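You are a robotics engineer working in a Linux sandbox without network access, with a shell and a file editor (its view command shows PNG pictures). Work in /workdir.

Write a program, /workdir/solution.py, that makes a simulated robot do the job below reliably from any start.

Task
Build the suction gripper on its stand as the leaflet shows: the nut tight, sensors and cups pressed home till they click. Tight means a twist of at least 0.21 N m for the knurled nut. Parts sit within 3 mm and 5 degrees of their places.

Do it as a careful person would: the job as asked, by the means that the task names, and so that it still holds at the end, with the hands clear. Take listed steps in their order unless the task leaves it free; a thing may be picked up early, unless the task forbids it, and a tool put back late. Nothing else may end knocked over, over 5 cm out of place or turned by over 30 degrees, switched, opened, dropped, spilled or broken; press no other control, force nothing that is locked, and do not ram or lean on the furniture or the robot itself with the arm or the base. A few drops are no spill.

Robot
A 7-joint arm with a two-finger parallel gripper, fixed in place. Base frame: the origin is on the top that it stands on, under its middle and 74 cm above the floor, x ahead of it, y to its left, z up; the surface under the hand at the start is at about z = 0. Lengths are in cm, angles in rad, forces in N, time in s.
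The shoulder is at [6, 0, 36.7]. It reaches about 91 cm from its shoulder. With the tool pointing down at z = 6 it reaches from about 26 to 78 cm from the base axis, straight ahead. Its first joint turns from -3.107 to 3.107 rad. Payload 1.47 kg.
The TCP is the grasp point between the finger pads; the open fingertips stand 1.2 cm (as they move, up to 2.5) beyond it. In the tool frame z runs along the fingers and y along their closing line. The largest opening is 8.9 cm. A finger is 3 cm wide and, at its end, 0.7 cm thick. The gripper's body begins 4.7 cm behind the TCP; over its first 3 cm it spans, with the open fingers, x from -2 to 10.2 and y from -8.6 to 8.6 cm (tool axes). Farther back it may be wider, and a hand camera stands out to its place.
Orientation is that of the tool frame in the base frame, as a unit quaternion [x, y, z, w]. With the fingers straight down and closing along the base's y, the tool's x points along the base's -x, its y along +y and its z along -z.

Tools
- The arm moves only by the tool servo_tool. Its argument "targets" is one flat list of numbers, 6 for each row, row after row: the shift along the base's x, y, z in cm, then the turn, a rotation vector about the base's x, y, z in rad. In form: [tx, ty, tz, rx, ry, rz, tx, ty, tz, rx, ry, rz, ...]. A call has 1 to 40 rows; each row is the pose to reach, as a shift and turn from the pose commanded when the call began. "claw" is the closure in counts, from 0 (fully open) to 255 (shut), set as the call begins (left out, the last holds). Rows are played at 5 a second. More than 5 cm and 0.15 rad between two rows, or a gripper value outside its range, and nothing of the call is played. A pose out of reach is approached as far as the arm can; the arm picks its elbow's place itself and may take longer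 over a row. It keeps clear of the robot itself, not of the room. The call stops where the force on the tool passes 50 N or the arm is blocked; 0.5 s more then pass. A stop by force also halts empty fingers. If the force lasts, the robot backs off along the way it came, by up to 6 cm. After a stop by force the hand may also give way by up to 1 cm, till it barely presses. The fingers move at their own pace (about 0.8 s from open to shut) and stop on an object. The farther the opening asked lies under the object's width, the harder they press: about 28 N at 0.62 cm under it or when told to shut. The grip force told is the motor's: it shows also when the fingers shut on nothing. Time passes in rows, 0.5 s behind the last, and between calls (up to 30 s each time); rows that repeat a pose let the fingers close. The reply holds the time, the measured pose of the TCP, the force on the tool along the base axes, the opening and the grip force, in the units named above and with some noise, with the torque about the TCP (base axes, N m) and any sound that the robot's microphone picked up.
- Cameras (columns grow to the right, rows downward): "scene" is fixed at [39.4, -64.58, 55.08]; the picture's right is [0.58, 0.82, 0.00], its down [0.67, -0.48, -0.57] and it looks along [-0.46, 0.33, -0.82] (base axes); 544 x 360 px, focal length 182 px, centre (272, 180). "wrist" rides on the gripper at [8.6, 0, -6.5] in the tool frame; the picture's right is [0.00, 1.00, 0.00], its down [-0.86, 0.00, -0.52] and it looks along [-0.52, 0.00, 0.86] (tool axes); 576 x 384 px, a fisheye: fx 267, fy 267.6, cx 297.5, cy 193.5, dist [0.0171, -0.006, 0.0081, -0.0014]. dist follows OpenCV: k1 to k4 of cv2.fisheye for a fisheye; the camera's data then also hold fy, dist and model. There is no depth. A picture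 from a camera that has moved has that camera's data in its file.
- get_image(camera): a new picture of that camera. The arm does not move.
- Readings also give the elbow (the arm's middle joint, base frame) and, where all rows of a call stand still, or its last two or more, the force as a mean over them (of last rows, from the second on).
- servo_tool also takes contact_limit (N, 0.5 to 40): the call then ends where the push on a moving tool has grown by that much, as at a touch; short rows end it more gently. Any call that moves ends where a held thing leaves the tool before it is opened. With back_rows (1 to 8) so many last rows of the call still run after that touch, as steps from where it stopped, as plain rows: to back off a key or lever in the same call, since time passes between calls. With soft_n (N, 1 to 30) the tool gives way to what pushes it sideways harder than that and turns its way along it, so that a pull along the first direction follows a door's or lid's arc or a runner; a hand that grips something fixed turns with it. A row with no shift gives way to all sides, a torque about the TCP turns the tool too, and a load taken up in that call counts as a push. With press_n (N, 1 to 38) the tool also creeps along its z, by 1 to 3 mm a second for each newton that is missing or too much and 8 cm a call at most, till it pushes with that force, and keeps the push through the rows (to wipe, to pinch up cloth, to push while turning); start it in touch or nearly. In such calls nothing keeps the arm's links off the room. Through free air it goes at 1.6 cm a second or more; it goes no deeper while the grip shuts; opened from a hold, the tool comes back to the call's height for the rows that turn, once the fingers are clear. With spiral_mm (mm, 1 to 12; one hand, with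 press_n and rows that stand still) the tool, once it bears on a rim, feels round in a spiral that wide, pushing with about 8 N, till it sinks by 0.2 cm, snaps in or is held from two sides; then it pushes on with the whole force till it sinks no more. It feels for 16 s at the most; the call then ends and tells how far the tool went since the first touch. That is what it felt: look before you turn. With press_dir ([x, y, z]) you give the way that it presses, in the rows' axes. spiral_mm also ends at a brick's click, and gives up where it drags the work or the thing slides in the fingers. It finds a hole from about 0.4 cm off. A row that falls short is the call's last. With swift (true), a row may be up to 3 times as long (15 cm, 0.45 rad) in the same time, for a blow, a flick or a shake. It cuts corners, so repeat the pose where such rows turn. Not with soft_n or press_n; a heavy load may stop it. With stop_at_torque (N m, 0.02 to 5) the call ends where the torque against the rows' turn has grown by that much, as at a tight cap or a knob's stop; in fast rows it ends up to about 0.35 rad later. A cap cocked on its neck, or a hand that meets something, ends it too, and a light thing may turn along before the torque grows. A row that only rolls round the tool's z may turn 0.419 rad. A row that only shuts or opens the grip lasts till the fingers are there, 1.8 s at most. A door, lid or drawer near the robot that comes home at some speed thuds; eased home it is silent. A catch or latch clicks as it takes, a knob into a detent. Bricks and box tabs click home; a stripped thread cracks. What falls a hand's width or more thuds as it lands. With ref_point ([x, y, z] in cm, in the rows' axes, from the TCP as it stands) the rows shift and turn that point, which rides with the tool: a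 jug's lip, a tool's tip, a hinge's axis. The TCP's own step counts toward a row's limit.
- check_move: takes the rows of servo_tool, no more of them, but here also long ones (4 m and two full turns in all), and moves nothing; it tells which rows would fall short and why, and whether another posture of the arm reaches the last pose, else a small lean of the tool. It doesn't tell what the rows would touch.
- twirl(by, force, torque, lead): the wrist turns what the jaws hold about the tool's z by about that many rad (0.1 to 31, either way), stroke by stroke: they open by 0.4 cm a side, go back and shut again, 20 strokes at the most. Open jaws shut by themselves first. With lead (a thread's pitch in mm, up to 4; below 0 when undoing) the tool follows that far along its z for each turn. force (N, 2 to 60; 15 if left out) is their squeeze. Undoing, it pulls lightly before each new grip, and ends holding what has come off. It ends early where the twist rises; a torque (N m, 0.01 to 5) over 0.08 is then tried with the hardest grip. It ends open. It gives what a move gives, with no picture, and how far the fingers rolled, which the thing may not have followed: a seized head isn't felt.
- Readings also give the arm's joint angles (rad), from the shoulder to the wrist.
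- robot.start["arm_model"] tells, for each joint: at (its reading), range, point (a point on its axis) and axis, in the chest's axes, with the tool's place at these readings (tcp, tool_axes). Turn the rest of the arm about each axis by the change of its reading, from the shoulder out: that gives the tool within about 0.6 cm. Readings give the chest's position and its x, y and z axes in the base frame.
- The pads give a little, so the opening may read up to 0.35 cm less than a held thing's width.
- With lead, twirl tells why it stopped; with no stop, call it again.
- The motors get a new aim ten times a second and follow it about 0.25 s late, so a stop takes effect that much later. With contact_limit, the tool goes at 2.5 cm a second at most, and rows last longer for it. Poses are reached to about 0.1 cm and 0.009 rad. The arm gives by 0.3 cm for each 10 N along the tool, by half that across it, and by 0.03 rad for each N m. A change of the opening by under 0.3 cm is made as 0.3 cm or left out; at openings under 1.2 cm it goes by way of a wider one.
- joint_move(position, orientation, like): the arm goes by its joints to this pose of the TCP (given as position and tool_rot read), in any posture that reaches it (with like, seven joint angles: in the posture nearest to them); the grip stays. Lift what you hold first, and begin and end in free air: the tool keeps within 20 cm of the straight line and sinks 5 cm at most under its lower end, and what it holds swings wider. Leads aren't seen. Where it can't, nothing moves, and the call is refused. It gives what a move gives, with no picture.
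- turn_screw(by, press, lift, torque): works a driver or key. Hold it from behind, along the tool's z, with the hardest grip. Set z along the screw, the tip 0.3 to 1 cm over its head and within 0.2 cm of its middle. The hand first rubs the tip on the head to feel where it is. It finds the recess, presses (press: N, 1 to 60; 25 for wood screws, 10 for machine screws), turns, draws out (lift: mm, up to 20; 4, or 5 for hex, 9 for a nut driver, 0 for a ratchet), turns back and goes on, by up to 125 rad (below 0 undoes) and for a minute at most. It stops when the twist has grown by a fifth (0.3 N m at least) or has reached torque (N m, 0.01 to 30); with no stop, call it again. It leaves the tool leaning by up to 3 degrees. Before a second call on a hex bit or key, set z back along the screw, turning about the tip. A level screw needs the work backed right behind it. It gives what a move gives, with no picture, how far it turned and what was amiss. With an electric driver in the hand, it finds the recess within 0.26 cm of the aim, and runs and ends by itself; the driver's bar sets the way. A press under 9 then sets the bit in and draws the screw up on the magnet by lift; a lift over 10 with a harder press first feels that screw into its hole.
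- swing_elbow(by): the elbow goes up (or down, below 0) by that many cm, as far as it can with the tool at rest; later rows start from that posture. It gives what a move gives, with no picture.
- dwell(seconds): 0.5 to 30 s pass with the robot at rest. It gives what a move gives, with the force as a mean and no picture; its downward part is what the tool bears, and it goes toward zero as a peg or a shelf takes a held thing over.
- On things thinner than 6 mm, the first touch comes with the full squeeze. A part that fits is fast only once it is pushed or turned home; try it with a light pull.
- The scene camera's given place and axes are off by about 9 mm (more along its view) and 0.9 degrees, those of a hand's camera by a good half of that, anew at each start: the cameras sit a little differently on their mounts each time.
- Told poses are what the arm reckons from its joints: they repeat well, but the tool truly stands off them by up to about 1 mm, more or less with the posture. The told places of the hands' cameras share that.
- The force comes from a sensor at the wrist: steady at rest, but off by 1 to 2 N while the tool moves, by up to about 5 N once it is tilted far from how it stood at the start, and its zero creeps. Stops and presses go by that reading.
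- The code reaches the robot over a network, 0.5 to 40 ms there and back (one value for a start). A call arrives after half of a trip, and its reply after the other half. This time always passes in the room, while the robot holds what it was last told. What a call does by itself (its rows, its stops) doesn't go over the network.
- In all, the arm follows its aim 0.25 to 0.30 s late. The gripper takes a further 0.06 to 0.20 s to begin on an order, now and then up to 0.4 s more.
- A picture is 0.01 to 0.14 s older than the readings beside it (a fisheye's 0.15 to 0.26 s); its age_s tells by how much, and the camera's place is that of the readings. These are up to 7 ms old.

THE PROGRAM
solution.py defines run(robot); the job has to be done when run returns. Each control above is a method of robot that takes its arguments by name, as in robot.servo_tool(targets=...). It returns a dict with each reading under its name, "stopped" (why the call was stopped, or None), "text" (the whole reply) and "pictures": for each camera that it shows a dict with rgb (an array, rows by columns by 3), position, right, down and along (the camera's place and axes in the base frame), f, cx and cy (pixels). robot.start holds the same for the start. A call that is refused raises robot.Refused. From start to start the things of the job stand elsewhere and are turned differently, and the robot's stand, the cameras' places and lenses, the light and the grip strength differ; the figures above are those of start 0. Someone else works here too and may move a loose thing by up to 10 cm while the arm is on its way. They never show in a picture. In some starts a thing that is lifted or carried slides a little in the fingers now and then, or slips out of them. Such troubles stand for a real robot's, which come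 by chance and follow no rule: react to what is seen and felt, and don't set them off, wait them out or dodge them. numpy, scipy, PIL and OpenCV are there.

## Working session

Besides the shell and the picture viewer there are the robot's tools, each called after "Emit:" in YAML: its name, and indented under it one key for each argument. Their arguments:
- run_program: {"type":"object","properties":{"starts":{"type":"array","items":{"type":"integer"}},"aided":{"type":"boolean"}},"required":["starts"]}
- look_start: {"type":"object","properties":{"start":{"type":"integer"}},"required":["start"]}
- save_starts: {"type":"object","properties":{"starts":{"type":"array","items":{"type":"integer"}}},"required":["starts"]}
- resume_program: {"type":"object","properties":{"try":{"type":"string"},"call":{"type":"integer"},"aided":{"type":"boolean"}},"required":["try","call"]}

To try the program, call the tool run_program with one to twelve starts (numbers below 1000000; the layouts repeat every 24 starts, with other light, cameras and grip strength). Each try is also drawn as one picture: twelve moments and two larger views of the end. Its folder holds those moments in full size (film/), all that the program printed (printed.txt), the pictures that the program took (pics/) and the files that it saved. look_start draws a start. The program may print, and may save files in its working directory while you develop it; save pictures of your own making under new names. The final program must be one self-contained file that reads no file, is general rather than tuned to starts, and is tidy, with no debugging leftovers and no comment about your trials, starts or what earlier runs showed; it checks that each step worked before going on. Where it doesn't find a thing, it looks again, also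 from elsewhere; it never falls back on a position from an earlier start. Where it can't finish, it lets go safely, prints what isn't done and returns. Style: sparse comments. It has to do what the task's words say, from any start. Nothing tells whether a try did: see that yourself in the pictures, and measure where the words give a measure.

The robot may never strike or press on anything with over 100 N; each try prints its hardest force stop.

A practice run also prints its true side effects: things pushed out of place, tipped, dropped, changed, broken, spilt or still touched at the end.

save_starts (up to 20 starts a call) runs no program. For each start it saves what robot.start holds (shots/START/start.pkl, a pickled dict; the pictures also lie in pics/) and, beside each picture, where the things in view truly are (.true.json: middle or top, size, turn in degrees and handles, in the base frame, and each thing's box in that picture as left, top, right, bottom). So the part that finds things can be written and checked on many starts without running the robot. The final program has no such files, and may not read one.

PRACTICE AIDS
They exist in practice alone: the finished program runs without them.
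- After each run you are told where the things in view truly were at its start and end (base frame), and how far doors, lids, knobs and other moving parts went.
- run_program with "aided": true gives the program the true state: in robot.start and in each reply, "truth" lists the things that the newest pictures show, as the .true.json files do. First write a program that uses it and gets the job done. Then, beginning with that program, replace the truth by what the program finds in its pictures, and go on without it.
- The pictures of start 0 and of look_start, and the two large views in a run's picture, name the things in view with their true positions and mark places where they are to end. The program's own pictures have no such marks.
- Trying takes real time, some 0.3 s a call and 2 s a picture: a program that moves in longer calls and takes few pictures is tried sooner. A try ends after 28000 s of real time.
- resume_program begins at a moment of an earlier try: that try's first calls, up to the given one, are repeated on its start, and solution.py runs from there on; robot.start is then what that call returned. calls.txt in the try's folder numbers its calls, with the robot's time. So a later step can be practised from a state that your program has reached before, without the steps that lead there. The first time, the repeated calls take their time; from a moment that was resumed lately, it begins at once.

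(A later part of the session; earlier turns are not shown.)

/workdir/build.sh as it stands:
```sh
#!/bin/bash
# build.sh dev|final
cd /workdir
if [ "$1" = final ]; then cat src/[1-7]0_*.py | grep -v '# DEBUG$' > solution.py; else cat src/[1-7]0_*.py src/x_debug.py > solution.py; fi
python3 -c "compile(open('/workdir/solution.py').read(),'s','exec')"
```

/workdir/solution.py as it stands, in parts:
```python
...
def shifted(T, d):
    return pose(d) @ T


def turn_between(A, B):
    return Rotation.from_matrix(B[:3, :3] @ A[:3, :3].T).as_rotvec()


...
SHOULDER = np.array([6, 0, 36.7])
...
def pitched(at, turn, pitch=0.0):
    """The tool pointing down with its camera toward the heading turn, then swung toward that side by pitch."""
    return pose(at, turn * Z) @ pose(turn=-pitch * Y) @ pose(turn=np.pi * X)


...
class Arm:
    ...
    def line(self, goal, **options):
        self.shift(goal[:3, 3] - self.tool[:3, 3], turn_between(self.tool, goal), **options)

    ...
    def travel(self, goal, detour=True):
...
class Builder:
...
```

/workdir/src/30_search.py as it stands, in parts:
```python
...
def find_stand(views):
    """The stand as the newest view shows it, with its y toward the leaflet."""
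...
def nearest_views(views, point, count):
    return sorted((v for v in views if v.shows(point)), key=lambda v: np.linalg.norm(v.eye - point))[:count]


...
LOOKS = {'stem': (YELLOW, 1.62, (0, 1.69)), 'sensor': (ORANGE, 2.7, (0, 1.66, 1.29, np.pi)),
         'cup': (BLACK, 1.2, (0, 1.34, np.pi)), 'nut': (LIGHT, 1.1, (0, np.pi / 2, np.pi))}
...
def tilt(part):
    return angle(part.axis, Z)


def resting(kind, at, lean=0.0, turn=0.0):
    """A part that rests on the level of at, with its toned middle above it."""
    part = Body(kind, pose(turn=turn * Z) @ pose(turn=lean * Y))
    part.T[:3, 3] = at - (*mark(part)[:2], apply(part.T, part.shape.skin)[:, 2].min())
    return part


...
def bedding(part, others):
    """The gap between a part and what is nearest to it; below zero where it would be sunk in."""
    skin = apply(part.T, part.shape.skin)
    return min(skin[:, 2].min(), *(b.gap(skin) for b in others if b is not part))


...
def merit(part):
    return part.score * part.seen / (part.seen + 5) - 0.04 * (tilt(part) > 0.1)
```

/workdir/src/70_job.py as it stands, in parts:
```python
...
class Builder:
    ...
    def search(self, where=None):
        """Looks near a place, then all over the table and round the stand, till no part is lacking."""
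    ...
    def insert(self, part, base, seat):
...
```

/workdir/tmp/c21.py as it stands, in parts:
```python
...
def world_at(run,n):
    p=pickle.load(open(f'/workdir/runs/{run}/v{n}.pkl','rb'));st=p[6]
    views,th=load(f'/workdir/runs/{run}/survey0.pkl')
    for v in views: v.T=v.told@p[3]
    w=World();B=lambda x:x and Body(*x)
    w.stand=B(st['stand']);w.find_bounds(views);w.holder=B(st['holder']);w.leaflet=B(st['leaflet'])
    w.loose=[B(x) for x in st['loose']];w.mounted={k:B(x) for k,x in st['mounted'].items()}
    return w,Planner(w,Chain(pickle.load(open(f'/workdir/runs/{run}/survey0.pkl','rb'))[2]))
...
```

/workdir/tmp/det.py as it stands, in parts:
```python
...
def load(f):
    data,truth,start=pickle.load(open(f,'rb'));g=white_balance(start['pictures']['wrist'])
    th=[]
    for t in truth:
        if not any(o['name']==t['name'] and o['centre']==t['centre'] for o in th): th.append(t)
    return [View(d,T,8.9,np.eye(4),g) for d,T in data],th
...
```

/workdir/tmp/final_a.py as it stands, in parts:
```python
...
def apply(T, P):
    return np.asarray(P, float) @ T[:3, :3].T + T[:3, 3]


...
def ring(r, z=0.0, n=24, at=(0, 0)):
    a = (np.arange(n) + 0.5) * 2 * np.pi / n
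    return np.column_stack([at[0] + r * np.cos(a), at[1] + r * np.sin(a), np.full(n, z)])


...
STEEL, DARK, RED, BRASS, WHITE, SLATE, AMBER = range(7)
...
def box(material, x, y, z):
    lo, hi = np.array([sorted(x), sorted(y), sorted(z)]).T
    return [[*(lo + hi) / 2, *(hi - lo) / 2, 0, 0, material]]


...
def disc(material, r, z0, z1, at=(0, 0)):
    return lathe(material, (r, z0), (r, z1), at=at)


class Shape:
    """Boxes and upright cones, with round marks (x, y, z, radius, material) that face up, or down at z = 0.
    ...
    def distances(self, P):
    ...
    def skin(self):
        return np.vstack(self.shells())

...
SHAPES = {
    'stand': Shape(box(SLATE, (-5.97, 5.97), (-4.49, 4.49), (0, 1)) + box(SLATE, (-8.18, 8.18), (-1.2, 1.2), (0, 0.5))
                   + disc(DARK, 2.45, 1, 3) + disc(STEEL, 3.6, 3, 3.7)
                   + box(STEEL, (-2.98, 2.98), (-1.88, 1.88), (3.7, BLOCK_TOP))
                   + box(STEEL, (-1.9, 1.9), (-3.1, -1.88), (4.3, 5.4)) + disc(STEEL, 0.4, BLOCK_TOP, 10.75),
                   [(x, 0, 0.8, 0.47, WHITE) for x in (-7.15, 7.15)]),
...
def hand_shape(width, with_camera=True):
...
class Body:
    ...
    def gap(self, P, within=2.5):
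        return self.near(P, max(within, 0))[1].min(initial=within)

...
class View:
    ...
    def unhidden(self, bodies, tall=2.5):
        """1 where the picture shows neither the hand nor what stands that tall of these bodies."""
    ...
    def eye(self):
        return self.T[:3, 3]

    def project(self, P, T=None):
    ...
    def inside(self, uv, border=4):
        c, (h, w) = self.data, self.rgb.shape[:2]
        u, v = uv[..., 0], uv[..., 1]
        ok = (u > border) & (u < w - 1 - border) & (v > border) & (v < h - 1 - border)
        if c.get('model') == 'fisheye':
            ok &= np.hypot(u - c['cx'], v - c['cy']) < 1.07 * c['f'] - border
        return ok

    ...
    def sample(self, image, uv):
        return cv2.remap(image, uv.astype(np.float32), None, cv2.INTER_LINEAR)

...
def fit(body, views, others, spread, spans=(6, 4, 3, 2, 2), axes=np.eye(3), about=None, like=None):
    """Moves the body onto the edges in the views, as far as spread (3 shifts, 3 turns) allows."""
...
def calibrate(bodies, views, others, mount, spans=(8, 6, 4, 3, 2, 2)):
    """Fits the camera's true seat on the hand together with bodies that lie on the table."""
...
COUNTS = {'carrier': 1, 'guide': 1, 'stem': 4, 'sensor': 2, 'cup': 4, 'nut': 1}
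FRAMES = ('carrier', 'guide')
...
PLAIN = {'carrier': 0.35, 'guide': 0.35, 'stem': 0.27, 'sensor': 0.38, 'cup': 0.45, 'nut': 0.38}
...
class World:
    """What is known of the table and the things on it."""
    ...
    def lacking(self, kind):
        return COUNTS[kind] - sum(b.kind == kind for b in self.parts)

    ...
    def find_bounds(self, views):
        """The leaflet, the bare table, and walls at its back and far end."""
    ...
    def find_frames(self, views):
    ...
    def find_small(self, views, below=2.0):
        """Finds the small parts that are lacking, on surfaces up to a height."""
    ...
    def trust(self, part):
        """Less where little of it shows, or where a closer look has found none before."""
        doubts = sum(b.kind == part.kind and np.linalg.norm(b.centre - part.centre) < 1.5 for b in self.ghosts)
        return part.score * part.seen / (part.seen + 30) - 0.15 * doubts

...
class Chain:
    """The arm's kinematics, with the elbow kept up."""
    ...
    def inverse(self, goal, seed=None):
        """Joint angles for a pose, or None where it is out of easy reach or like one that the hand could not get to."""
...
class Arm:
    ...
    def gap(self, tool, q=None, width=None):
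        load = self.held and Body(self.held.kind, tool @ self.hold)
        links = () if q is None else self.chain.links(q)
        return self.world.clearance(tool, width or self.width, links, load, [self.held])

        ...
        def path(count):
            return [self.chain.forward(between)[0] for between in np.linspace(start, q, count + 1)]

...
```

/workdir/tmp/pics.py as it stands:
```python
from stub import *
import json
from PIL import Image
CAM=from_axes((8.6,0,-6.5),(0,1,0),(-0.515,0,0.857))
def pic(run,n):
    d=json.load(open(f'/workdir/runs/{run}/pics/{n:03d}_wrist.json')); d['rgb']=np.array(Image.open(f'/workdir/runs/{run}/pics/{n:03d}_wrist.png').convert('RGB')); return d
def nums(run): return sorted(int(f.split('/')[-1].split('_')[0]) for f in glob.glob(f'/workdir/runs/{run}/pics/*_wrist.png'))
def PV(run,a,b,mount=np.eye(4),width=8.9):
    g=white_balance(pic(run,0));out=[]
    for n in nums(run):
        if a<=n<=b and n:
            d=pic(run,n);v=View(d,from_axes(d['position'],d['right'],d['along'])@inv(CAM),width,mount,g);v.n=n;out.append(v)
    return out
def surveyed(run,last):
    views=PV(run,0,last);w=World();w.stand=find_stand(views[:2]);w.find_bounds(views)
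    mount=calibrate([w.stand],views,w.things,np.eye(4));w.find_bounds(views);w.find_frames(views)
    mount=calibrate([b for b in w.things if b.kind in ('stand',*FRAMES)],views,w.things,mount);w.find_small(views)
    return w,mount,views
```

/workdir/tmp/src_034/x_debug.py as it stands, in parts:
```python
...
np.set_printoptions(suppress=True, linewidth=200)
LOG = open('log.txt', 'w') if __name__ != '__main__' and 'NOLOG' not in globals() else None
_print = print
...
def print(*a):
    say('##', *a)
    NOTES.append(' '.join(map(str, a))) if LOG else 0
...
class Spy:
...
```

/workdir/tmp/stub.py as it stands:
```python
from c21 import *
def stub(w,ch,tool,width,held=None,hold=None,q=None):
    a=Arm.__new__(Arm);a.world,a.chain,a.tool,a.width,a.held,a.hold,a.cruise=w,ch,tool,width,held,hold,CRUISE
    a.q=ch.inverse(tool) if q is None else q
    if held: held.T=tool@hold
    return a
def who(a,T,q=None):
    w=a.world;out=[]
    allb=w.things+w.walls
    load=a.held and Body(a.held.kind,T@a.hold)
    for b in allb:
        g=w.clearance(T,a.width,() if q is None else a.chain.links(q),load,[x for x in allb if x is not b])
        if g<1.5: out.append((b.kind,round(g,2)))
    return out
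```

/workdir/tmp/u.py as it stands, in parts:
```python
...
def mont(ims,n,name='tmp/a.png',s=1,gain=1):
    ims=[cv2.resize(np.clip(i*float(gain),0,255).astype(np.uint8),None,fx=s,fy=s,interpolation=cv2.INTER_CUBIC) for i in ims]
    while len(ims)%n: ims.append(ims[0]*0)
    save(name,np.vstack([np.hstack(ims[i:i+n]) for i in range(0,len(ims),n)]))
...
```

```bash
cd /workdir/tmp; export OMP_NUM_THREADS=1 OPENBLAS_NUM_THREADS=1; cat > cupset.py <<'F'
from pics import *
import multiprocessing as mp
def sources():
    S={}
    for f in sorted(glob.glob('/workdir/runs/*/survey0.pkl')):
        run=f.split('/')[-2]
        if int(run[:3])>=19 or int(run.split('start')[1]) not in S: S[int(run.split('start')[1])]=run
    for d in sorted(glob.glob('/workdir/runs/03[67]_*')): S[int(d.split('start')[1])]=d.split('/')[-1]
    return S
S=sources()
def first_views(s):
    run=S[s]
    if os.path.exists(f'/workdir/runs/{run}/survey0.pkl'): return load(f'/workdir/runs/{run}/survey0.pkl')[0][:11]
    return PV(run,0,nums(run)[11])
def truth_of(s):
    for k in (s,s%24,s%24+24,s%24+96):
        if k in S and os.path.exists(f'/workdir/runs/{S[k]}/survey0.pkl'):
            th=load(f'/workdir/runs/{S[k]}/survey0.pkl')[1]
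            if th: return th
import os
def prep(s):
    try:
        views=first_views(s);w=World();w.stand=find_stand(views[:2]);w.find_bounds(views)
        mount=calibrate([w.stand],views,w.things,np.eye(4));w.find_bounds(views);w.find_frames(views)
        mount=calibrate([b for b in w.things if b.kind in ('stand',*FRAMES)],views,w.things,mount);w.find_small(views)
        f=lambda b:b and (b.kind,b.T,b.score,b.seen)
        pickle.dump((mount,f(w.stand),f(w.holder),[f(b) for b in w.loose]),open(f'/workdir/tmp/cs/{s}.pkl','wb'))
        return s,[k for k in COUNTS if w.lacking(k)],{k:round(min((w.trust(b) for b in w.loose if b.kind==k),default=0),2) for k in COUNTS},round(views[2].grain,1)
    except Exception as e: return s,repr(e)
def cached(s):
    mount,st,ho,loose=pickle.load(open(f'/workdir/tmp/cs/{s}.pkl','rb'));views=first_views(s)
    for v in views: v.T=v.told@mount
    def B(x):
        if x: b=Body(*x[:2]);b.score,b.seen=x[2:];return b
    w=World();w.stand=B(st);w.find_bounds(views);w.holder=B(ho);w.loose=[B(x) for x in loose]
    return w,views,mount
if __name__=='__main__':
    os.makedirs('cs',exist_ok=True)
    with mp.Pool(2) as p:
        for r in p.imap(prep,sorted(S)):
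            print(r[0],r[0]%24,r[1],*([' '.join(f'{v:.2f}' for v in r[2].values()),r[3]] if len(r)>2 else []),flush=True)
F
timeout 570 python3 cupset.py > cupset.out 2>&1; echo "start layout lacking carrier guide stem sensor cup nut grain"; cat cupset.out
```

```text
start layout lacking carrier guide stem sensor cup nut grain
0 0 [] 0.73 0.82 0.66 0.79 0.81 0.76 1.7
1 1 [] 0.65 0.71 0.50 0.65 0.64 0.65 2.3
2 2 [] 0.69 0.84 0.60 0.73 0.85 0.72 2.3
3 3 [] 0.70 0.87 0.63 0.79 0.83 0.69 1.5
4 4 [] 0.70 0.70 0.61 0.75 0.74 0.71 1.1
5 5 [] 0.69 0.76 0.48 0.73 0.75 0.68 2.5
6 6 [] 0.58 0.68 0.47 0.65 0.74 0.62 1.3
7 7 [] 0.79 0.82 0.60 0.73 0.80 0.72 1.4
8 8 [] 0.77 0.86 0.64 0.70 0.84 0.69 1.7
9 9 [] 0.65 0.65 0.59 0.66 0.77 0.60 2.0
10 10 [] 0.75 0.81 0.62 0.70 0.69 0.73 1.6
11 11 [] 0.67 0.76 0.54 0.70 0.72 0.65 1.5
12 12 [] 0.63 0.69 0.53 0.73 0.61 0.71 1.9
13 13 [] 0.72 0.85 0.62 0.81 0.72 0.71 2.7
14 14 [] 0.70 0.84 0.59 0.72 0.66 0.67 2.1
15 15 [] 0.62 0.75 0.62 0.71 0.78 0.70 2.6
16 16 [] 0.71 0.76 0.68 0.72 0.85 0.73 1.4
17 17 [] 0.79 0.83 0.60 0.78 0.85 0.66 1.2
18 18 [] 0.63 0.75 0.60 0.66 0.73 0.71 2.9
19 19 [] 0.69 0.77 0.65 0.76 0.72 0.72 2.3
20 20 [] 0.72 0.84 0.55 0.78 0.86 0.74 2.0
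21 21 [] 0.70 0.70 0.53 0.65 0.62 0.58 1.2
22 22 [] 0.63 0.75 0.54 0.67 0.82 0.66 1.7
23 23 [] 0.71 0.75 0.66 0.72 0.71 0.68 1.2
24 0 [] 0.74 0.82 0.62 0.72 0.78 0.74 1.4
25 1 [] 0.64 0.71 0.48 0.69 0.61 0.66 2.3
26 2 [] 0.69 0.82 0.60 0.73 0.85 0.70 1.6
27 3 [] 0.65 0.81 0.61 0.77 0.79 0.67 1.8
28 4 [] 0.67 0.72 0.50 0.66 0.57 0.67 0.9
29 5 [] 0.70 0.76 0.52 0.70 0.76 0.66 1.3
30 6 [] 0.63 0.77 0.54 0.71 0.71 0.67 2.4
31 7 [] 0.66 0.69 0.52 0.64 0.70 0.59 1.7
32 8 [] 0.77 0.85 0.62 0.63 0.84 0.68 1.8
33 9 [] 0.76 0.85 0.66 0.73 0.84 0.70 2.0
34 10 [] 0.62 0.71 0.49 0.65 0.59 0.68 1.9
35 11 [] 0.76 0.83 0.60 0.69 0.75 0.69 2.5
36 12 [] 0.72 0.77 0.56 0.75 0.61 0.74 1.9
37 13 [] 0.81 0.84 0.67 0.83 0.71 0.72 1.1
38 14 [] 0.70 0.83 0.60 0.69 0.64 0.70 1.7
39 15 [] 0.66 0.73 0.61 0.69 0.82 0.73 2.0
40 16 [] 0.54 0.69 0.49 0.62 0.76 0.63 2.6
41 17 [] 0.75 0.75 0.58 0.76 0.84 0.70 1.3
42 18 [] 0.63 0.68 0.57 0.64 0.73 0.60 1.5
43 19 [] 0.60 0.74 0.53 0.71 0.65 0.66 2.3
44 20 [] 0.68 0.84 0.57 0.78 0.85 0.71 2.3
45 21 [] 0.79 0.84 0.63 0.70 0.65 0.70 1.3
46 22 [] 0.66 0.77 0.53 0.63 0.79 0.67 1.6
47 23 [] 0.71 0.80 0.69 0.76 0.66 0.71 1.5
48 0 [] 0.71 0.80 0.57 0.75 0.75 0.72 2.3
49 1 [] 0.73 0.80 0.60 0.77 0.70 0.71 2.2
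50 2 [] 0.61 0.74 0.56 0.73 0.84 0.70 1.2
51 3 [] 0.55 0.67 0.54 0.70 0.70 0.64 1.9
52 4 [] 0.63 0.66 0.57 0.70 0.61 0.68 2.6
53 5 [] 0.70 0.75 0.47 0.72 0.72 0.66 3.0
54 6 [] 0.67 0.84 0.63 0.77 0.79 0.74 1.3
55 7 [] 0.76 0.75 0.58 0.71 0.70 0.72 2.3
56 8 [] 0.77 0.79 0.62 0.65 0.80 0.69 1.4
57 9 [] 0.73 0.79 0.63 0.67 0.79 0.67 1.4
58 10 [] 0.63 0.73 0.55 0.59 0.58 0.66 1.8
59 11 [] 0.77 0.81 0.62 0.68 0.80 0.73 1.2
60 12 [] 0.57 0.65 0.44 0.63 0.53 0.65 2.1
61 13 [] 0.72 0.81 0.61 0.76 0.69 0.70 1.0
62 14 [] 0.70 0.81 0.57 0.76 0.65 0.69 2.5
63 15 [] 0.62 0.72 0.56 0.72 0.79 0.64 2.4
64 16 [] 0.69 0.81 0.64 0.72 0.84 0.72 1.4
65 17 [] 0.73 0.78 0.55 0.76 0.80 0.67 1.9
66 18 [] 0.71 0.78 0.63 0.71 0.82 0.70 2.2
67 19 [] 0.72 0.83 0.61 0.75 0.64 0.58 1.6
68 20 [] 0.71 0.80 0.57 0.73 0.82 0.75 1.2
69 21 [] 0.82 0.71 0.62 0.68 0.64 0.71 1.9
100 4 [] 0.65 0.67 0.57 0.69 0.65 0.59 1.0
101 5 [] 0.76 0.82 0.59 0.77 0.81 0.72 1.4
102 6 [] 0.65 0.77 0.55 0.69 0.78 0.69 1.4
103 7 [] 0.55 0.65 0.43 0.64 0.63 0.57 1.2
104 8 [] 0.71 0.78 0.58 0.64 0.82 0.66 1.0
105 9 [] 0.77 0.79 0.66 0.68 0.82 0.69 1.3
106 10 [] 0.74 0.80 0.61 0.70 0.68 0.72 2.4
107 11 [] 0.74 0.78 0.59 0.70 0.75 0.59 2.7
108 12 [] 0.73 0.75 0.59 0.72 0.61 0.74 1.3
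109 13 [] 0.79 0.79 0.65 0.78 0.64 0.61 1.1
110 14 [] 0.62 0.78 0.57 0.71 0.62 0.69 3.0
111 15 [] 0.74 0.83 0.68 0.78 0.80 0.72 1.5
112 16 [] 0.71 0.81 0.61 0.70 0.85 0.71 3.1
```

```bash
cd /workdir/tmp; export OMP_NUM_THREADS=1 OPENBLAS_NUM_THREADS=1; cat > null.py <<'F'
from cupset import *
def one(s):
    w,views,mount=cached(s);rng=np.random.default_rng(s);out=[]
    for kind in LOOKS:
        for where in ('plate','holder','table'):
            n=0
            for _ in range(200):
                at={'plate':lambda:apply(w.stand.T,(rng.uniform(-5.5,5.5),rng.uniform(-4,4),1)),'holder':lambda:apply(w.holder.T,(rng.uniform(-9,9),rng.uniform(-6.5,6.5),1.6)),'table':lambda:apply(w.stand.T,(rng.uniform(-12,12),rng.uniform(-10,10),0))}[where]()
                b=resting(kind,at,rng.choice(LOOKS[kind][2][:2]) if where=='table' else 0,rng.uniform(0,6.3))
                if bedding(b,w.things)<-0.1 or any(np.linalg.norm(b.centre-o.centre)<3 for o in w.loose): continue
                T=b.T;fit(b,nearest_views(views,b.centre,3),w.things,(0.5,0.5,0.02,0,0,0.1*(tilt(b)>.1)))
                out.append((kind,where,merit(b),np.linalg.norm((b.T-T)[:3,3])));n+=1
                if n==6: break
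    return out
if __name__=='__main__':
    with mp.Pool(2) as p: R=sum(p.map(one,sorted(S)[::2]),[])
    for kind in LOOKS:
        for where in ('plate','holder','table'):
            m=np.array([r[2:] for r in R if r[:2]==(kind,where)]);st=m[m[:,1]<.25,0]
            print(kind,PLAIN[kind],where,len(m),np.percentile(m[:,0],[50,90,99,100]).round(2),'stayed',len(st),np.percentile(st,[50,90,99,100]).round(2))
F
timeout 570 python3 null.py
```

```text
stem 0.27 plate 252 [0.05 0.08 0.13 0.14] stayed 97 [0.04 0.07 0.11 0.11]
stem 0.27 holder 252 [0.03 0.08 0.12 0.13] stayed 110 [0.02 0.08 0.12 0.12]
stem 0.27 table 252 [0.   0.06 0.1  0.16] stayed 134 [0.   0.04 0.09 0.13]
sensor 0.38 plate 252 [0.05 0.09 0.14 0.16] stayed 118 [0.05 0.09 0.11 0.14]
sensor 0.38 holder 252 [0.02 0.06 0.08 0.09] stayed 114 [0.01 0.06 0.08 0.09]
sensor 0.38 table 252 [0.   0.04 0.07 0.08] stayed 146 [0.   0.01 0.05 0.08]
cup 0.45 plate 252 [0.11 0.17 0.22 0.23] stayed 106 [0.1  0.17 0.2  0.22]
cup 0.45 holder 252 [0.03 0.08 0.11 0.14] stayed 102 [0.   0.06 0.08 0.11]
cup 0.45 table 252 [0.   0.08 0.19 0.2 ] stayed 157 [0.   0.03 0.11 0.18]
nut 0.38 plate 252 [0.09 0.14 0.18 0.21] stayed 96 [0.09 0.13 0.17 0.17]
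nut 0.38 holder 252 [0.05 0.13 0.19 0.22] stayed 110 [0.01 0.13 0.18 0.19]
nut 0.38 table 252 [0.   0.05 0.12 0.15] stayed 115 [0.   0.01 0.06 0.07]
```

```bash
cd /workdir; for r in $(ls -d runs/*start14 runs/*start38 | grep -v "^runs/01[0-8]"); do echo == $r; grep -A6 "take sensor \[ *1[23]\.[0-9]* *-14" $r/log.txt | grep -v "seen@\|learn@\|hold@" | sed 's/  */ /g' | cut -c1-230 | head -12; done; cd tmp; cat > c46.py <<'F'
from pics import *
run='037_start62'
for v in PV(run,0,9999):
    if np.linalg.norm(v.tool[:2,3]-(13,-14.2))<12 : print(v.n,fmt(v.tool),'z',v.tool[:3,2].round(2))
F
python3 c46.py | head -60
```

```text
== runs/019_start14
== runs/020_start14
== runs/021_start14
== runs/022_start14
 take sensor [ 13.17 -14.35 0.02] yaw 0.0 tilt 0 by [ 13.31 -14.63 4.59] yaw -63.4 tilt 169 open 2.9 cost 0.40 legs 2 [ 28.75 -42.38 4.56] yaw -61.8 tilt 169
 |326 717.0 [13.34, -14.65, 14.74] F [0.2, -0.1, 0.1] w 2.75 ['out of reach, approached as far as the arm can: row 1']
 elbow [-6.1 -3.3 -0.8] [-4.1 -2.3 -0.3] 0.03 1.0
 |327 717.8 [13.35, -14.57, 12.48] F [0.8, 0.6, -0.4] w 2.75 ["out of reach, approached as far as the arm can: row 1 (row 1: the arm would meet the robot's body; short by 0.7 cm and 0.0 rad)"]
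 posture [ 0.25 -0.06 -0.35 -0.01 -0.28 0.06 0.18] [-1.11 -0.43 0. 3.14 0. 0.63 0. ]
## the arm did not get there; trying again
 posture [-0.82 -0.08 0.84 0.02 0.33 -0.05 -0.24] [ 1.08 -0.14 0. 2.59 -0.51 0.49 1.17]
--
 take sensor [ 13.17 -14.34 0.02] yaw 0.0 tilt 0 by [ 13.32 -14.63 4.59] yaw -63.4 tilt 169 open 2.9 cost 0.90 legs 4 [34.73 35.13 4.56] yaw 50.7 tilt 169
 posture [ 0.33 -0.01 -0.39 -0.01 -0.2 0.01 0.14] [-1.11 -0.26 0. 3.01 0. 0.59 0. ]
 width 1.4 point [-0.02 -0.01 1.63]
 |369 785.7 [13.29, -14.62, 5.55] F [-0.1, 0.0, 0.0] w 1.4 ["out of reach, approached as far as the arm can: row 1 (row 1: the arm would meet the robot's body; short by 0.3 cm and 0.0 rad)"]
== runs/024_start38
 take sensor [ 13.06 -14.22 0.22] yaw 0.0 tilt 0 by [ 13.2 -14.5 4.79] yaw -63.6 tilt 169 open 2.9 cost 0.40 legs 2 [17.08 43.93 4.56] yaw 75.8 tilt 169
 |474 925.9 [13.26, -14.55, 14.68] F [-0.7, -0.7, 0.1] w 2.85 ['out of reach, approached as far as the arm can: row 1']
 elbow [-4.9 -2.4 -0.6] [-2. -1.1 -0.1] 0.11 1.1
 |475 926.6 [13.15, -14.52, 12.48] F [-0.5, -0.7, 0.1] w 2.85 ["out of reach, approached as far as the arm can: row 1 (row 1: the arm would meet the robot's body; short by 0.6 cm and 0.0 rad)"]
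## the arm did not get there; trying again
 |495 955.8 [12.64, -16.03, 23.13] F [-0.4, -0.9, -0.5] w 8.87 ['out of reach, approached as far as the arm can: row 1']
 elbow [-21.7 -6.2 -9.9] [-13. -2.7 -3. ] 0.14 1.2
--
 take sensor [ 13.14 -14.23 0.23] yaw 0.0 tilt 0 by [ 13.46 -14.58 4.76] yaw -48.3 tilt 163 open 2.9 cost 0.80 legs 2 [34.89 35.4 4.52] yaw 50.8 tilt 163
 |509 989.5 [14.24, -15.01, 12.14] F [-0.7, -1.0, -0.1] w 2.88 ["out of reach, approached as far as the arm can: row 21 (row 21: the arm would meet the robot's body; short by 1.0 cm and 0.087 rad)"]
 |510 990.2 [14.26, -15.03, 12.15] F [-0.7, -1.0, 0.1] w 2.88 ["out of reach, approached as far as the arm can: row 1 (row 1: the arm would meet the robot's body; short by 0.9 cm and 0.087 rad)"]
## the arm did not get there; trying again
== runs/026_start38
== runs/031_start38
== runs/032_start38
33 [ 14.98 -14.89  28.27] yaw -90.1 tilt 180 z [-0.    0.01 -1.  ]
398 [ 16.01 -15.23  28.29] yaw -83.4 tilt 180 z [-0.  0. -1.]
411 [ 13.36 -15.04  11.95] yaw -77.9 tilt 163 z [-0.06  0.29 -0.96]
419 [ 18.68 -12.69  23.94] yaw -162.9 tilt 160 z [-0.32 -0.09 -0.94]
424 [  8.07 -17.51  23.95] yaw 32.1 tilt 160 z [ 0.29  0.18 -0.94]
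428 [  7.85 -17.06  23.91] yaw 26.5 tilt 160 z [ 0.31  0.15 -0.94]
456 [ 17.97 -14.52  28.32] yaw -54.6 tilt 180 z [ 0.  0. -1.]
472 [ 14.79 -18.07  11.94] yaw -63.7 tilt 168 z [-0.09  0.18 -0.98]
482 [ 18.16 -11.63  23.97] yaw -151.3 tilt 160 z [-0.3  -0.17 -0.94]
485 [ 18.41 -12.16  23.99] yaw -156.8 tilt 160 z [-0.31 -0.13 -0.94]
490 [  8.4  -18.04  23.9 ] yaw 38.0 tilt 160 z [ 0.27  0.21 -0.94]
495 [ 15.23 -18.41  11.78] yaw -48.6 tilt 163 z [-0.19  0.23 -0.96]
504 [ 18.4  -12.    23.98] yaw -154.6 tilt 161 z [-0.3  -0.14 -0.94]
507 [ 18.68 -12.46  23.98] yaw -160.3 tilt 160 z [-0.32 -0.12 -0.94]
512 [  8.28 -17.78  23.91] yaw 34.4 tilt 160 z [ 0.28  0.19 -0.94]
539 [ 17.93 -14.54  28.27] yaw -54.7 tilt 180 z [-0.  0. -1.]
554 [ 11.76 -18.44  11.84] yaw -93.6 tilt 174 z [ 0.    0.1  -0.99]
565 [ 18.77 -13.04  18.95] yaw -166.8 tilt 160 z [-0.33 -0.08 -0.94]
571 [  7.99 -17.09  23.97] yaw 28.3 tilt 160 z [ 0.3   0.16 -0.94]
578 [ 13.45 -15.17  11.78] yaw -63.4 tilt 151 z [-0.22  0.43 -0.88]
587 [ 18.58 -12.52  23.91] yaw -161.4 tilt 160 z [-0.32 -0.11 -0.94]
593 [  8.17 -17.62  24.  ] yaw 33.6 tilt 160 z [ 0.28  0.19 -0.94]
598 [  7.87 -17.11  23.94] yaw 27.3 tilt 160 z [ 0.3   0.16 -0.94]
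611 [ 17.07 -15.76  11.91] yaw -33.9 tilt 174 z [-0.08  0.06 -0.99]
620 [ 18.83 -13.53  18.95] yaw -171.0 tilt 160 z [-0.34 -0.05 -0.94]
625 [  7.66 -16.72  23.98] yaw 23.5 tilt 160 z [ 0.31  0.13 -0.94]
651 [ 15.98 -15.18  28.27] yaw -83.3 tilt 180 z [ 0.    0.01 -1.  ]
664 [ 12.94 -17.45  17.25] yaw -93.7 tilt 157 z [ 0.03  0.39 -0.92]
670 [ 13.04 -15.06   4.42] yaw -93.8 tilt 157 z [ 0.03  0.4  -0.92]
721 [ 18.31 -20.19   9.98] yaw -58.3 tilt 180 z [-0.01  0.   -1.  ]
725 [ 18.19 -20.16   2.75] yaw -58.3 tilt 180 z [ 0.  0. -1.]grep: runs/026_start38/log.txt: No such file or directory
```

```bash
cd /workdir/tmp; export OMP_NUM_THREADS=1 OPENBLAS_NUM_THREADS=1; cat > c47.py <<'F'
from pics import *
import re
pl=Body('plinth',np.eye(4))
ch=Chain(pickle.load(open('/workdir/runs/034_start110/survey0.pkl','rb'))[2])
def gaps(T,w):
    hs=hand_shape(round(w,1));out=[]
    P=apply(T,hs.skin);d=pl.shape.distances(P)
    i=np.unravel_index(d.argmin(),d.shape)
    q=ch.inverse(T)
    return f'gap {d.min():.1f} solid {i[1]} at {hs.skin[i[0]].round(1)} bysolid {d.min(0).round(1)} q {None if q is None else q.round(2)}'
run='037_start62'
for n in (411,472,495,554,578,611,670):
    v=PV(run,n,n)[0];T=v.tool.copy()
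    G=T.copy();G[:3,3]=np.array((13.0,-14.2,3.0))-T[:3,2]*1.6
    print(n,gaps(G if n!=670 else T,2.9))
seen=set()
for f in sorted(glob.glob('/workdir/runs/*/v*.pkl')):
    if int(f.split('/')[-2][:3])<22: continue
    p=pickle.load(open(f,'rb'));T=p[1]
    if np.hypot(T[0,3],T[1,3])<33 and T[2,3]<6:
        g=pl.gap(apply(T,hand_shape(round(p[2],1)).skin),9);k=tuple((T[:3,3]/2).round())
        if g<3.5 and k not in seen: seen.add(k);print(f.split('/')[-2],fmt(T),gaps(T,p[2]))
F
timeout 500 python3 c47.py; cd ..; grep -h "would meet the robot" runs/0[23]*/log.txt | sed 's/  */ /g' | awk -F'[][]' '{split($2,a,","); if (a[3]<13) printf "%.0f %.0f %.0f\n",a[1],a[2],a[3]}' | sort | uniq -c | sort -k1 -n -r | head -30
```

```text
411 gap 4.4 solid 0 at [-1.5 -2.1 -1.2] bysolid [ 4.4  6.7  5.2 31.4] q [-1.11  0.15  0.    3.02  0.3   0.27 -0.05]
472 gap 3.5 solid 0 at [-1.5 -3.4 -1.7] bysolid [ 3.5  7.1  4.5 30.7] q [-1.12  0.13  0.    3.1  -0.02  0.11  0.01]
495 gap 3.0 solid 0 at [-1.5 -3.4 -1.7] bysolid [ 3.   7.6  5.2 32.1] q [-1.12  0.16  0.    3.02 -0.28  0.27  0.01]
554 gap 2.9 solid 2 at [-6.6  2.5 -9. ] bysolid [ 3.3  4.7  2.9 29.6] q [-0.75  0.19  0.    3.02  1.52  0.08 -0.64]
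578 gap 4.3 solid 0 at [-1.5 -2.8 -0. ] bysolid [ 4.3  7.1  8.2 34. ] q [-1.11  0.26  0.    2.84 -0.01  0.54  0.  ]
611 gap 1.0 solid 0 at [-1.5 -4.8 -3.1] bysolid [ 1.   7.3  2.9 29.4] q [-1.47  0.19  0.    3.01 -1.53  0.08  0.65]
670 gap 5.0 solid 0 at [-1.5  2.8 -0.6] bysolid [ 5.   6.4  6.3 32.4] q [-1.21  0.2   0.    2.93  0.42  0.41  0.01]
024_start39 [18.23 19.89  5.78] yaw 28.8 tilt 180 gap 1.2 solid 0 at [-1.5 -3.7 -3.1] bysolid [ 1.2 12.5  9.4 18.3] q [ 1.02  0.14  0.    3.04 -0.   -0.04  0.52]
034_start105 [24.9  16.05  2.98] yaw 71.8 tilt 134 gap 1.0 solid 2 at [  0.7  -5.  -30. ] bysolid [ 1.5  6.6  1.  24.9] q [-0.24  1.14  0.    2.91 -0.89 -1.18 -1.02]
      2 38 4 7
      2 14 -15 12
      2 13 -15 12
      1 24 -15 11
      1 13 -15 6
      1 13 -14 5
      1 -24 29 11
```

```bash
cd /workdir; ./build.sh dev; cat >> solution.py <<'F'

def run(robot):
    import re
    robot = Spy(robot); b = Builder(robot); arm = b.arm; out = []
    for az in (-1.11, -1.57, -0.6, 0, 0.6, 1.1, 1.57):
        arm.line(shifted(arm.tool, (32 - arm.tool[2, 3]) * Z))
        arm.travel(pitched(SHOULDER * (1, 1, 0) + (36 * np.cos(az), 36 * np.sin(az), 30), az))
        for pitch, z, yaw in itertools.product((0, -0.2, -0.4, -0.6, -0.8), (4.5, 12), (0, -0.5)):
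            rs = np.arange(34, 11, -1.0)
            Ts = [pitched(SHOULDER * (1, 1, 0) + (r * np.cos(az), r * np.sin(az), z), az + yaw, pitch) for r in rs]
            rows = [np.r_[(T - arm.tool)[:3, 3], turn_between(arm.tool, T)] for T in Ts]
            o = robot.check_move(targets=np.ravel(rows).tolist())
            out.append((az, pitch, z, yaw, Ts, o['text']))
    pickle.dump(out, open('cm.pkl', 'wb'))
F
```

```text
(no output)
```

Emit:
run_program:
  starts: [14]
  aided: true

```text
start 14: the program ran to its end; ended at 41 s after 166 calls; force stops 0; side effects: none; picture: runs/038_start14/film.png
truly, at the start (base frame, cm): carrier frame middle [18.8, 14.3, 1.2], turned 8.0 degrees; guide frame middle [31.2, 39.9, 0.5], turned -129.0 degrees; cup stem middle [38.0, 5.4, 3.2], turned -21.0 degrees; cup stem middle [18.5, -25.0, 3.2], turned 81.0 degrees; cup stem middle [43.8, -23.1, 3.2], turned 74.0 degrees; cup stem middle [39.0, -3.7, 3.2], turned 175.0 degrees; suction cup middle [32.1, 7.1, 2.1], turned -154.0 degrees; suction cup middle [33.7, -2.7, 2.1], turned -152.0 degrees; suction cup middle [19.0, -33.8, 1.1], turned -9.0 degrees; suction cup middle [18.2, -20.0, 1.1], turned 63.0 degrees; board sensor middle [13.0, -14.2, 2.0], turned -32.0 degrees; board sensor middle [25.5, -33.4, 2.0], turned 129.0 degrees; knurled nut middle [34.7, -34.4, 0.8], turned 137.0 degrees; leaflet middle [54.4, 4.7, 13.3], turned -95.0 degrees
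truly, at the end (base frame, cm): carrier frame middle [18.8, 14.3, 1.2], turned 8.0 degrees; guide frame middle [31.2, 39.9, 0.5], turned -129.0 degrees; cup stem middle [38.0, 5.4, 3.2], turned -21.0 degrees; cup stem middle [18.5, -25.0, 3.2], turned 81.0 degrees; cup stem middle [43.8, -23.1, 3.2], turned 74.0 degrees; cup stem middle [39.0, -3.7, 3.2], turned 175.0 degrees; suction cup middle [32.1, 7.1, 2.1], turned -154.0 degrees; suction cup middle [19.0, -33.8, 1.1], turned -9.0 degrees; suction cup middle [18.2, -20.0, 1.1], turned 63.0 degrees; board sensor middle [25.5, -33.4, 2.0], turned 129.0 degrees; knurled nut middle [34.7, -34.4, 0.8], turned 137.0 degrees
```

```bash
cd /workdir/tmp; cp final_a.py ../solution.py; export OMP_NUM_THREADS=1 OPENBLAS_NUM_THREADS=1; cat > c48.py <<'F'
from pics import *
import re
O=pickle.load(open('/workdir/runs/038_start14/cm.pkl','rb'))
ch=Chain(pickle.load(open('/workdir/runs/034_start110/survey0.pkl','rb'))[2])
print(O[0][5][:900])
F
python3 c48.py
```

```text
would fall short: row 17, 18, 19, 20, 21, 22, 23 (row 17: the arm would meet the robot's body; short by 0.9 cm and 0.0 rad; no clear posture reaches the last pose from here)
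```

```bash
cd /workdir/tmp; export OMP_NUM_THREADS=1 OPENBLAS_NUM_THREADS=1; cat > c48.py <<'F'
from pics import *
import re
O=pickle.load(open('/workdir/runs/038_start14/cm.pkl','rb'))
ch=Chain(pickle.load(open('/workdir/runs/034_start110/survey0.pkl','rb'))[2]);pl=Body('plinth',np.eye(4))
tab={}
for az,pitch,z,yaw,Ts,text in O:
    m=re.search(r'fall short: row ([\d, ]+)',text)
    rows=[int(x) for x in m.group(1).replace(',',' ').split()] if m else []
    rows=[r for r in rows if r>1]
    k=rows[0]-2 if rows else len(Ts)-1
    T=Ts[k];q=ch.inverse(T);g=pl.gap(apply(T,hand_shape(8.9).skin),9)
    why='B' if 'body' in text else 'J' if 'joint' in text else '-' if not rows else '?'
    tab.setdefault((pitch,z,yaw),[]).append(f"{34-k}{why} {'none' if q is None else f'{q[3]:.2f}'} g{g:4.1f}")
print('pitch z yaw | az -1.11 -1.57 -0.6 0 0.6 1.1 1.57')
for k,v in tab.items(): print(f'{k[0]:4} {k[1]:4} {k[2]:4}',' | '.join(v))
F
python3 c48.py
```

```text
pitch z yaw | az -1.11 -1.57 -0.6 0 0.6 1.1 1.57
   0  4.5    0 19B 3.15 g 3.6 | 15B none g 1.4 | 15B none g 1.4 | 14B none g 0.4 | 16B none g-0.4 | 25B 2.97 g 0.9 | 24B 3.00 g 0.5
   0  4.5 -0.5 17B none g 3.1 | 18B none g 3.4 | 19B 3.15 g 2.6 | 14B none g 0.1 | 14B none g 0.1 | 24B 3.00 g 1.0 | 26B 2.94 g-1.1
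   0   12    0 18J none g 4.4 | 18J none g 4.4 | 18J none g 4.4 | 18J none g 4.4 | 19B none g 3.6 | 19B none g 0.8 | 20B none g 0.8
   0   12 -0.5 18J none g 4.1 | 18J none g 4.1 | 18J none g 2.8 | 18J none g 4.1 | 19B none g 5.0 | 19B none g 0.8 | 20B none g 0.8
-0.2  4.5    0 16B 3.11 g 3.6 | 15B 3.14 g 3.3 | 15B 3.14 g 2.8 | 14B none g 2.3 | 15B 3.14 g-0.5 | 24B 2.86 g 0.5 | 23B 2.89 g 0.1
-0.2  4.5 -0.5 16B 3.05 g 3.7 | 17B 3.04 g 3.2 | 17B 3.04 g 2.3 | 13B 3.10 g 0.4 | 13B 3.09 g 0.7 | 22B 2.91 g 0.7 | 25B 2.83 g-0.9
-0.2   12    0 13J none g 1.3 | 13J none g 1.3 | 13J none g 1.3 | 13J none g 1.3 | 14B none g 0.9 | 14B none g 0.5 | 13J none g 0.5
-0.2   12 -0.5 15B none g 2.7 | 14B none g 1.5 | 14B none g 1.0 | 14B none g 1.7 | 15B none g 2.4 | 14B none g 0.5 | 15B none g 0.5
-0.4  4.5    0 15B 2.98 g 3.0 | 14B 3.01 g 2.2 | 14B 3.01 g 2.3 | 12- 3.07 g 2.4 | 14B 3.01 g-0.6 | 23B 2.72 g 0.1 | 23B 2.72 g 0.5
-0.4  4.5 -0.5 16B 2.95 g 4.3 | 16B 2.96 g 2.1 | 17B 2.93 g 2.6 | 12- 3.07 g 0.4 | 12- 3.07 g 0.8 | 21B 2.80 g 0.1 | 25B 2.67 g-0.4
-0.4   12    0 12- 3.12 g 1.4 | 12- 3.12 g 1.9 | 12- 3.12 g 1.4 | 12- 3.12 g 2.4 | 12- 3.12 g 0.3 | 21B 2.82 g 0.3 | 21B 2.81 g 0.3
-0.4   12 -0.5 14B 3.07 g 2.1 | 15B 3.04 g 2.4 | 15B 3.04 g 1.3 | 12- 3.14 g 1.3 | 12- 3.14 g 1.2 | 20B 2.88 g 0.3 | 23B 2.77 g 0.3
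-0.6  4.5    0 14B 2.84 g 2.4 | 14B 2.84 g 2.1 | 14B 2.84 g 2.5 | 12- 2.90 g 3.4 | 14B 2.84 g 0.1 | 23B 2.54 g 0.5 | 22B 2.57 g 0.1
-0.6  4.5 -0.5 15B 2.83 g 3.6 | 16B 2.80 g 2.1 | 16B 2.80 g 2.1 | 12- 2.92 g 1.1 | 12- 2.92 g 1.2 | 21B 2.64 g 0.5 | 25B 2.50 g 0.3
-0.6   12    0 12- 2.95 g 1.4 | 13B 2.91 g 2.8 | 13B 2.91 g 1.9 | 12- 2.95 g 2.8 | 13B 2.91 g 0.3 | 22B 2.61 g 0.2 | 21B 2.64 g 0.2
-0.6   12 -0.5 15B 2.88 g 3.0 | 15B 2.88 g 2.6 | 15B 2.88 g 1.3 | 12- 2.97 g 1.4 | 12- 2.97 g 1.2 | 20B 2.71 g 0.2 | 24B 2.57 g 0.2
-0.8  4.5    0 13B 2.69 g 2.0 | 13B 2.69 g 1.1 | 13B 2.69 g 2.1 | 12- 2.73 g 3.3 | 13B 2.69 g-0.0 | 22B 2.39 g 0.2 | 22B 2.39 g 0.5
-0.8  4.5 -0.5 15B 2.66 g 3.4 | 16B 2.63 g 2.1 | 16B 2.63 g 2.2 | 12- 2.75 g 1.4 | 12- 2.75 g 1.4 | 20B 2.50 g 0.0 | 24B 2.36 g-0.1
-0.8   12    0 12- 2.79 g 1.3 | 13B 2.75 g 3.1 | 13B 2.75 g 1.9 | 12- 2.79 g 3.1 | 13B 2.75 g 0.1 | 22B 2.43 g 0.1 | 22B 2.43 g 0.2
-0.8   12 -0.5 15B 2.72 g 3.2 | 16B 2.68 g 3.6 | 15B 2.72 g 1.3 | 12- 2.81 g 1.3 | 12- 2.81 g 1.2 | 20B 2.55 g 0.1 | 24B 2.41 g 0.1
```

```bash
cd /workdir/tmp; export OMP_NUM_THREADS=1 OPENBLAS_NUM_THREADS=1; cat > c49.py <<'F'
from pics import *
import re
from scipy.optimize import minimize
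O=pickle.load(open('/workdir/runs/038_start14/cm.pkl','rb'))
ch=Chain(pickle.load(open('/workdir/runs/034_start110/survey0.pkl','rb'))[2])
D=[]
for az,pitch,z,yaw,Ts,text in O:
    m=re.search(r'fall short: row ([\d, ]+)',text)
    rows=[int(x) for x in m.group(1).replace(',',' ').split()] if m else []
    if not rows or rows[0]==1 or 'body' not in text: continue
    k=rows[0]-1;sh=float(re.search(r'short by ([\d.]+)',text).group(1))
    T=Ts[k].copy();T[:3,3]+=min(sh,1)*(Ts[k-1]-Ts[k])[:3,3]
    if ch.inverse(T) is not None: D.append((az,pitch,z,yaw,apply(T,hand_shape(8.9).skin)))
def shape(p): return Shape(box(DARK,(-14.5,p[0]),(p[1],p[2]),(p[3],p[4]))+disc(DARK,p[5],0,7.3,(p[6],p[7]))+disc(WHITE,p[8],10,45,(6,0)))
def gaps(p):
    s=shape(p);return np.array([s.distances(d[4]).min(0) for d in D])
p0=np.array([14,-9,22,7.3,10,10,0,0,7.])
G=gaps(p0)
for d,g in zip(D,G):
    if d[0]<0 and d[3]==0: print(d[:4],g.round(1))
r=minimize(lambda p:np.abs(gaps(p).min(1)-.2).mean()+.002*np.abs(p-p0).sum(),p0,method='Powell',options=dict(maxfev=900));print(r.x.round(1),r.fun,np.percentile(gaps(r.x).min(1),[0,10,50,90,100]).round(1))
F
timeout 570 python3 c49.py; python3 - <<'F'
import sys;sys.path.insert(0,'/workdir/tmp')
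from pics import *
vs=PV('037_start62',0,700);ims=[]
for n in (33,424,419,664):
    v=[v for v in vs if v.n==n][0];im=cv2.resize(np.clip(v.rgb*1.5,0,255).astype(np.uint8),None,fx=1.1,fy=1.1)
    pl=SHAPES['plinth']
    for P in (np.linspace((14,-9,10),(14,22,10),30),np.linspace((14,-9,10),(-14,-9,10),30),ring(10,0,60)):
        for q in v.project(P)*1.1: cv2.circle(im,tuple(int(x) for x in q),1,(0,255,0),-1)
    ims.append(im)
mont(ims,2,'/workdir/tmp/o.png')
F
```

```text
(-1.11, 0, 4.5, 0) [3.6 8.1 5.3]
(-1.11, -0.2, 4.5, 0) [3.6 6.9 4.3]
(-1.11, -0.4, 4.5, 0) [3.  5.8 5.4]
(-1.11, -0.6, 4.5, 0) [2.4 4.7 6.6]
(-1.11, -0.8, 4.5, 0) [2.  3.7 7.2]
(-1.57, -0.2, 4.5, 0) [4.7 3.3 3.3]
(-1.57, -0.4, 4.5, 0) [3.9 1.9 4.1]
(-1.57, -0.6, 4.5, 0) [3.7 1.5 6. ]
(-1.57, -0.6, 12, 0) [2.6 4.3 4.7]
(-1.57, -0.8, 4.5, 0) [3.3 1.1 7.2]
(-1.57, -0.8, 12, 0) [3.1 4.3 4.9]
(-0.6, -0.2, 4.5, 0) [2.4 7.8 2.8]
(-0.6, -0.4, 4.5, 0) [2.2 7.  4.3]
(-0.6, -0.6, 4.5, 0) [2.1 6.5 6. ]
(-0.6, -0.6, 12, 0) [1.8 7.4 4.7]
(-0.6, -0.8, 4.5, 0) [2.  6.  7.1]
(-0.6, -0.8, 12, 0) [1.9 7.8 4.9]
[ 17.7 -14.2  24.9  10.   10.   11.2   3.8  -0.1   7. ] 0.1661221168673328 [-0.   0.   0.1  0.3  0.6]
```

View /workdir/tmp/o.png

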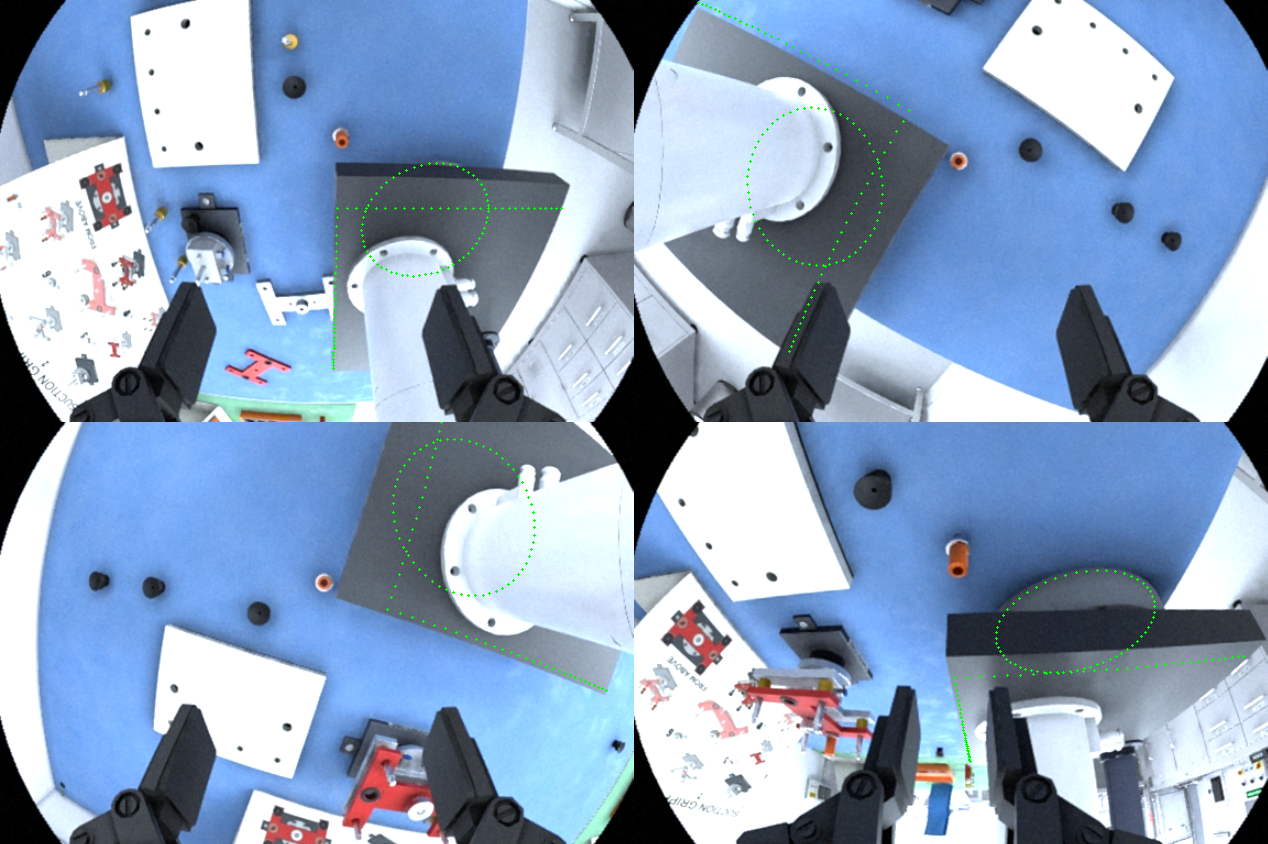

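```bash
cd /workdir/tmp; export OMP_NUM_THREADS=1 OPENBLAS_NUM_THREADS=1; cat > c50.py <<'F'
from cupset import *
def edge(views,make,vals,inward):
    out=[]
    for val in vals:
        P=make(val);tot=0;n=0
        for v in views:
            a,b=v.project(P+.15*inward),v.project(P-.15*inward)
            ok=v.inside(a,8)&(np.linalg.norm(P-v.eye,axis=1)<45)&(v.sample(v.open,a[None])[0]>.5)
            if ok.any():
                d=np.linalg.norm(v.sample(v.rgb,a[None])[0]-v.sample(v.rgb,b[None])[0],axis=1);tot+=np.minimum(d[ok],40).sum();n+=ok.sum()
        out.append(tot/max(n,1) if n>10 else 0)
    out=np.array(out);pk=[i for i in np.argsort(-out) if 0<i<len(out)-1 and out[i]>=out[i-1] and out[i]>=out[i+1]][:2]
    return ' '.join(f'{vals[i]:.1f}({out[i]:.0f})' for i in pk)
for s in (48,60,62,65,66,46,50,54,55,69):
    mount=pickle.load(open(f'cs/{s}.pkl','rb'))[0];vs=[v for v in PV(S[s],0,999,mount) if np.hypot(*v.eye[:2])<45]
    for v in vs: v.open=v.unhidden([])
    print(s,len(vs),'right',edge(vs,lambda y:np.linspace((-6,y,10),(13,y,10),20),np.arange(-15,-8,.1),Y),'| front',edge(vs,lambda x:np.linspace((x,-10,10),(x,20,10),30),np.arange(12,17,.1),X),'| left',edge(vs,lambda y:np.linspace((-3,y,10),(13,y,10),20),np.arange(19,25,.1),Y),'| right z',edge(vs,lambda z:np.linspace((-6,-12.3,z),(13,-12.3,z),20),np.arange(5,12,.1),Z))
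F
timeout 570 python3 c50.py
```

```text
48 7 right -14.9(40) -13.0(33) | front 13.8(30) 15.1(16) | left 19.1(0) 19.2(0) | right z 9.0(31) 5.4(24)
60 76 right -12.7(21) -14.6(8) | front 13.6(23) 16.5(11) | left 22.0(33) 24.2(4) | right z 9.7(15) 6.3(15)
62 96 right -13.1(30) -14.3(9) | front 13.7(30) 16.6(8) | left 21.7(26) 24.7(5) | right z 10.6(8) 9.8(7)
65 6 right -12.6(16) -12.9(15) | front 13.5(23) 15.3(10) | left 19.6(3) 19.4(2) | right z 6.4(23) 9.7(15)
66 6 right -12.7(27) -8.3(5) | front 13.5(26) 14.7(15) | left 19.1(0) 19.2(0) | right z 9.6(25) 6.2(21)
46 15 right -13.4(13) -13.8(3) | front 13.9(22) 15.8(12) | left 21.5(27) 23.2(11) | right z 10.5(19) 9.6(7)
50 6 right -14.9(0) -14.8(0) | front 13.8(35) 16.3(23) | left 21.6(35) 23.6(15) | right z 5.1(0) 5.2(0)
54 7 right -14.9(0) -14.8(0) | front 13.7(29) 16.3(19) | left 21.4(36) 23.2(19) | right z 5.1(0) 5.2(0)
55 5 right -8.2(4) -8.5(3) | front 13.7(22) 15.0(10) | left 22.1(19) 21.7(14) | right z 5.3(0) 5.4(0)
69 7 right -13.2(36) -14.8(13) | front 13.8(30) 15.7(10) | left 21.5(31) 23.3(21) | right z 11.1(36) 11.8(21)
```

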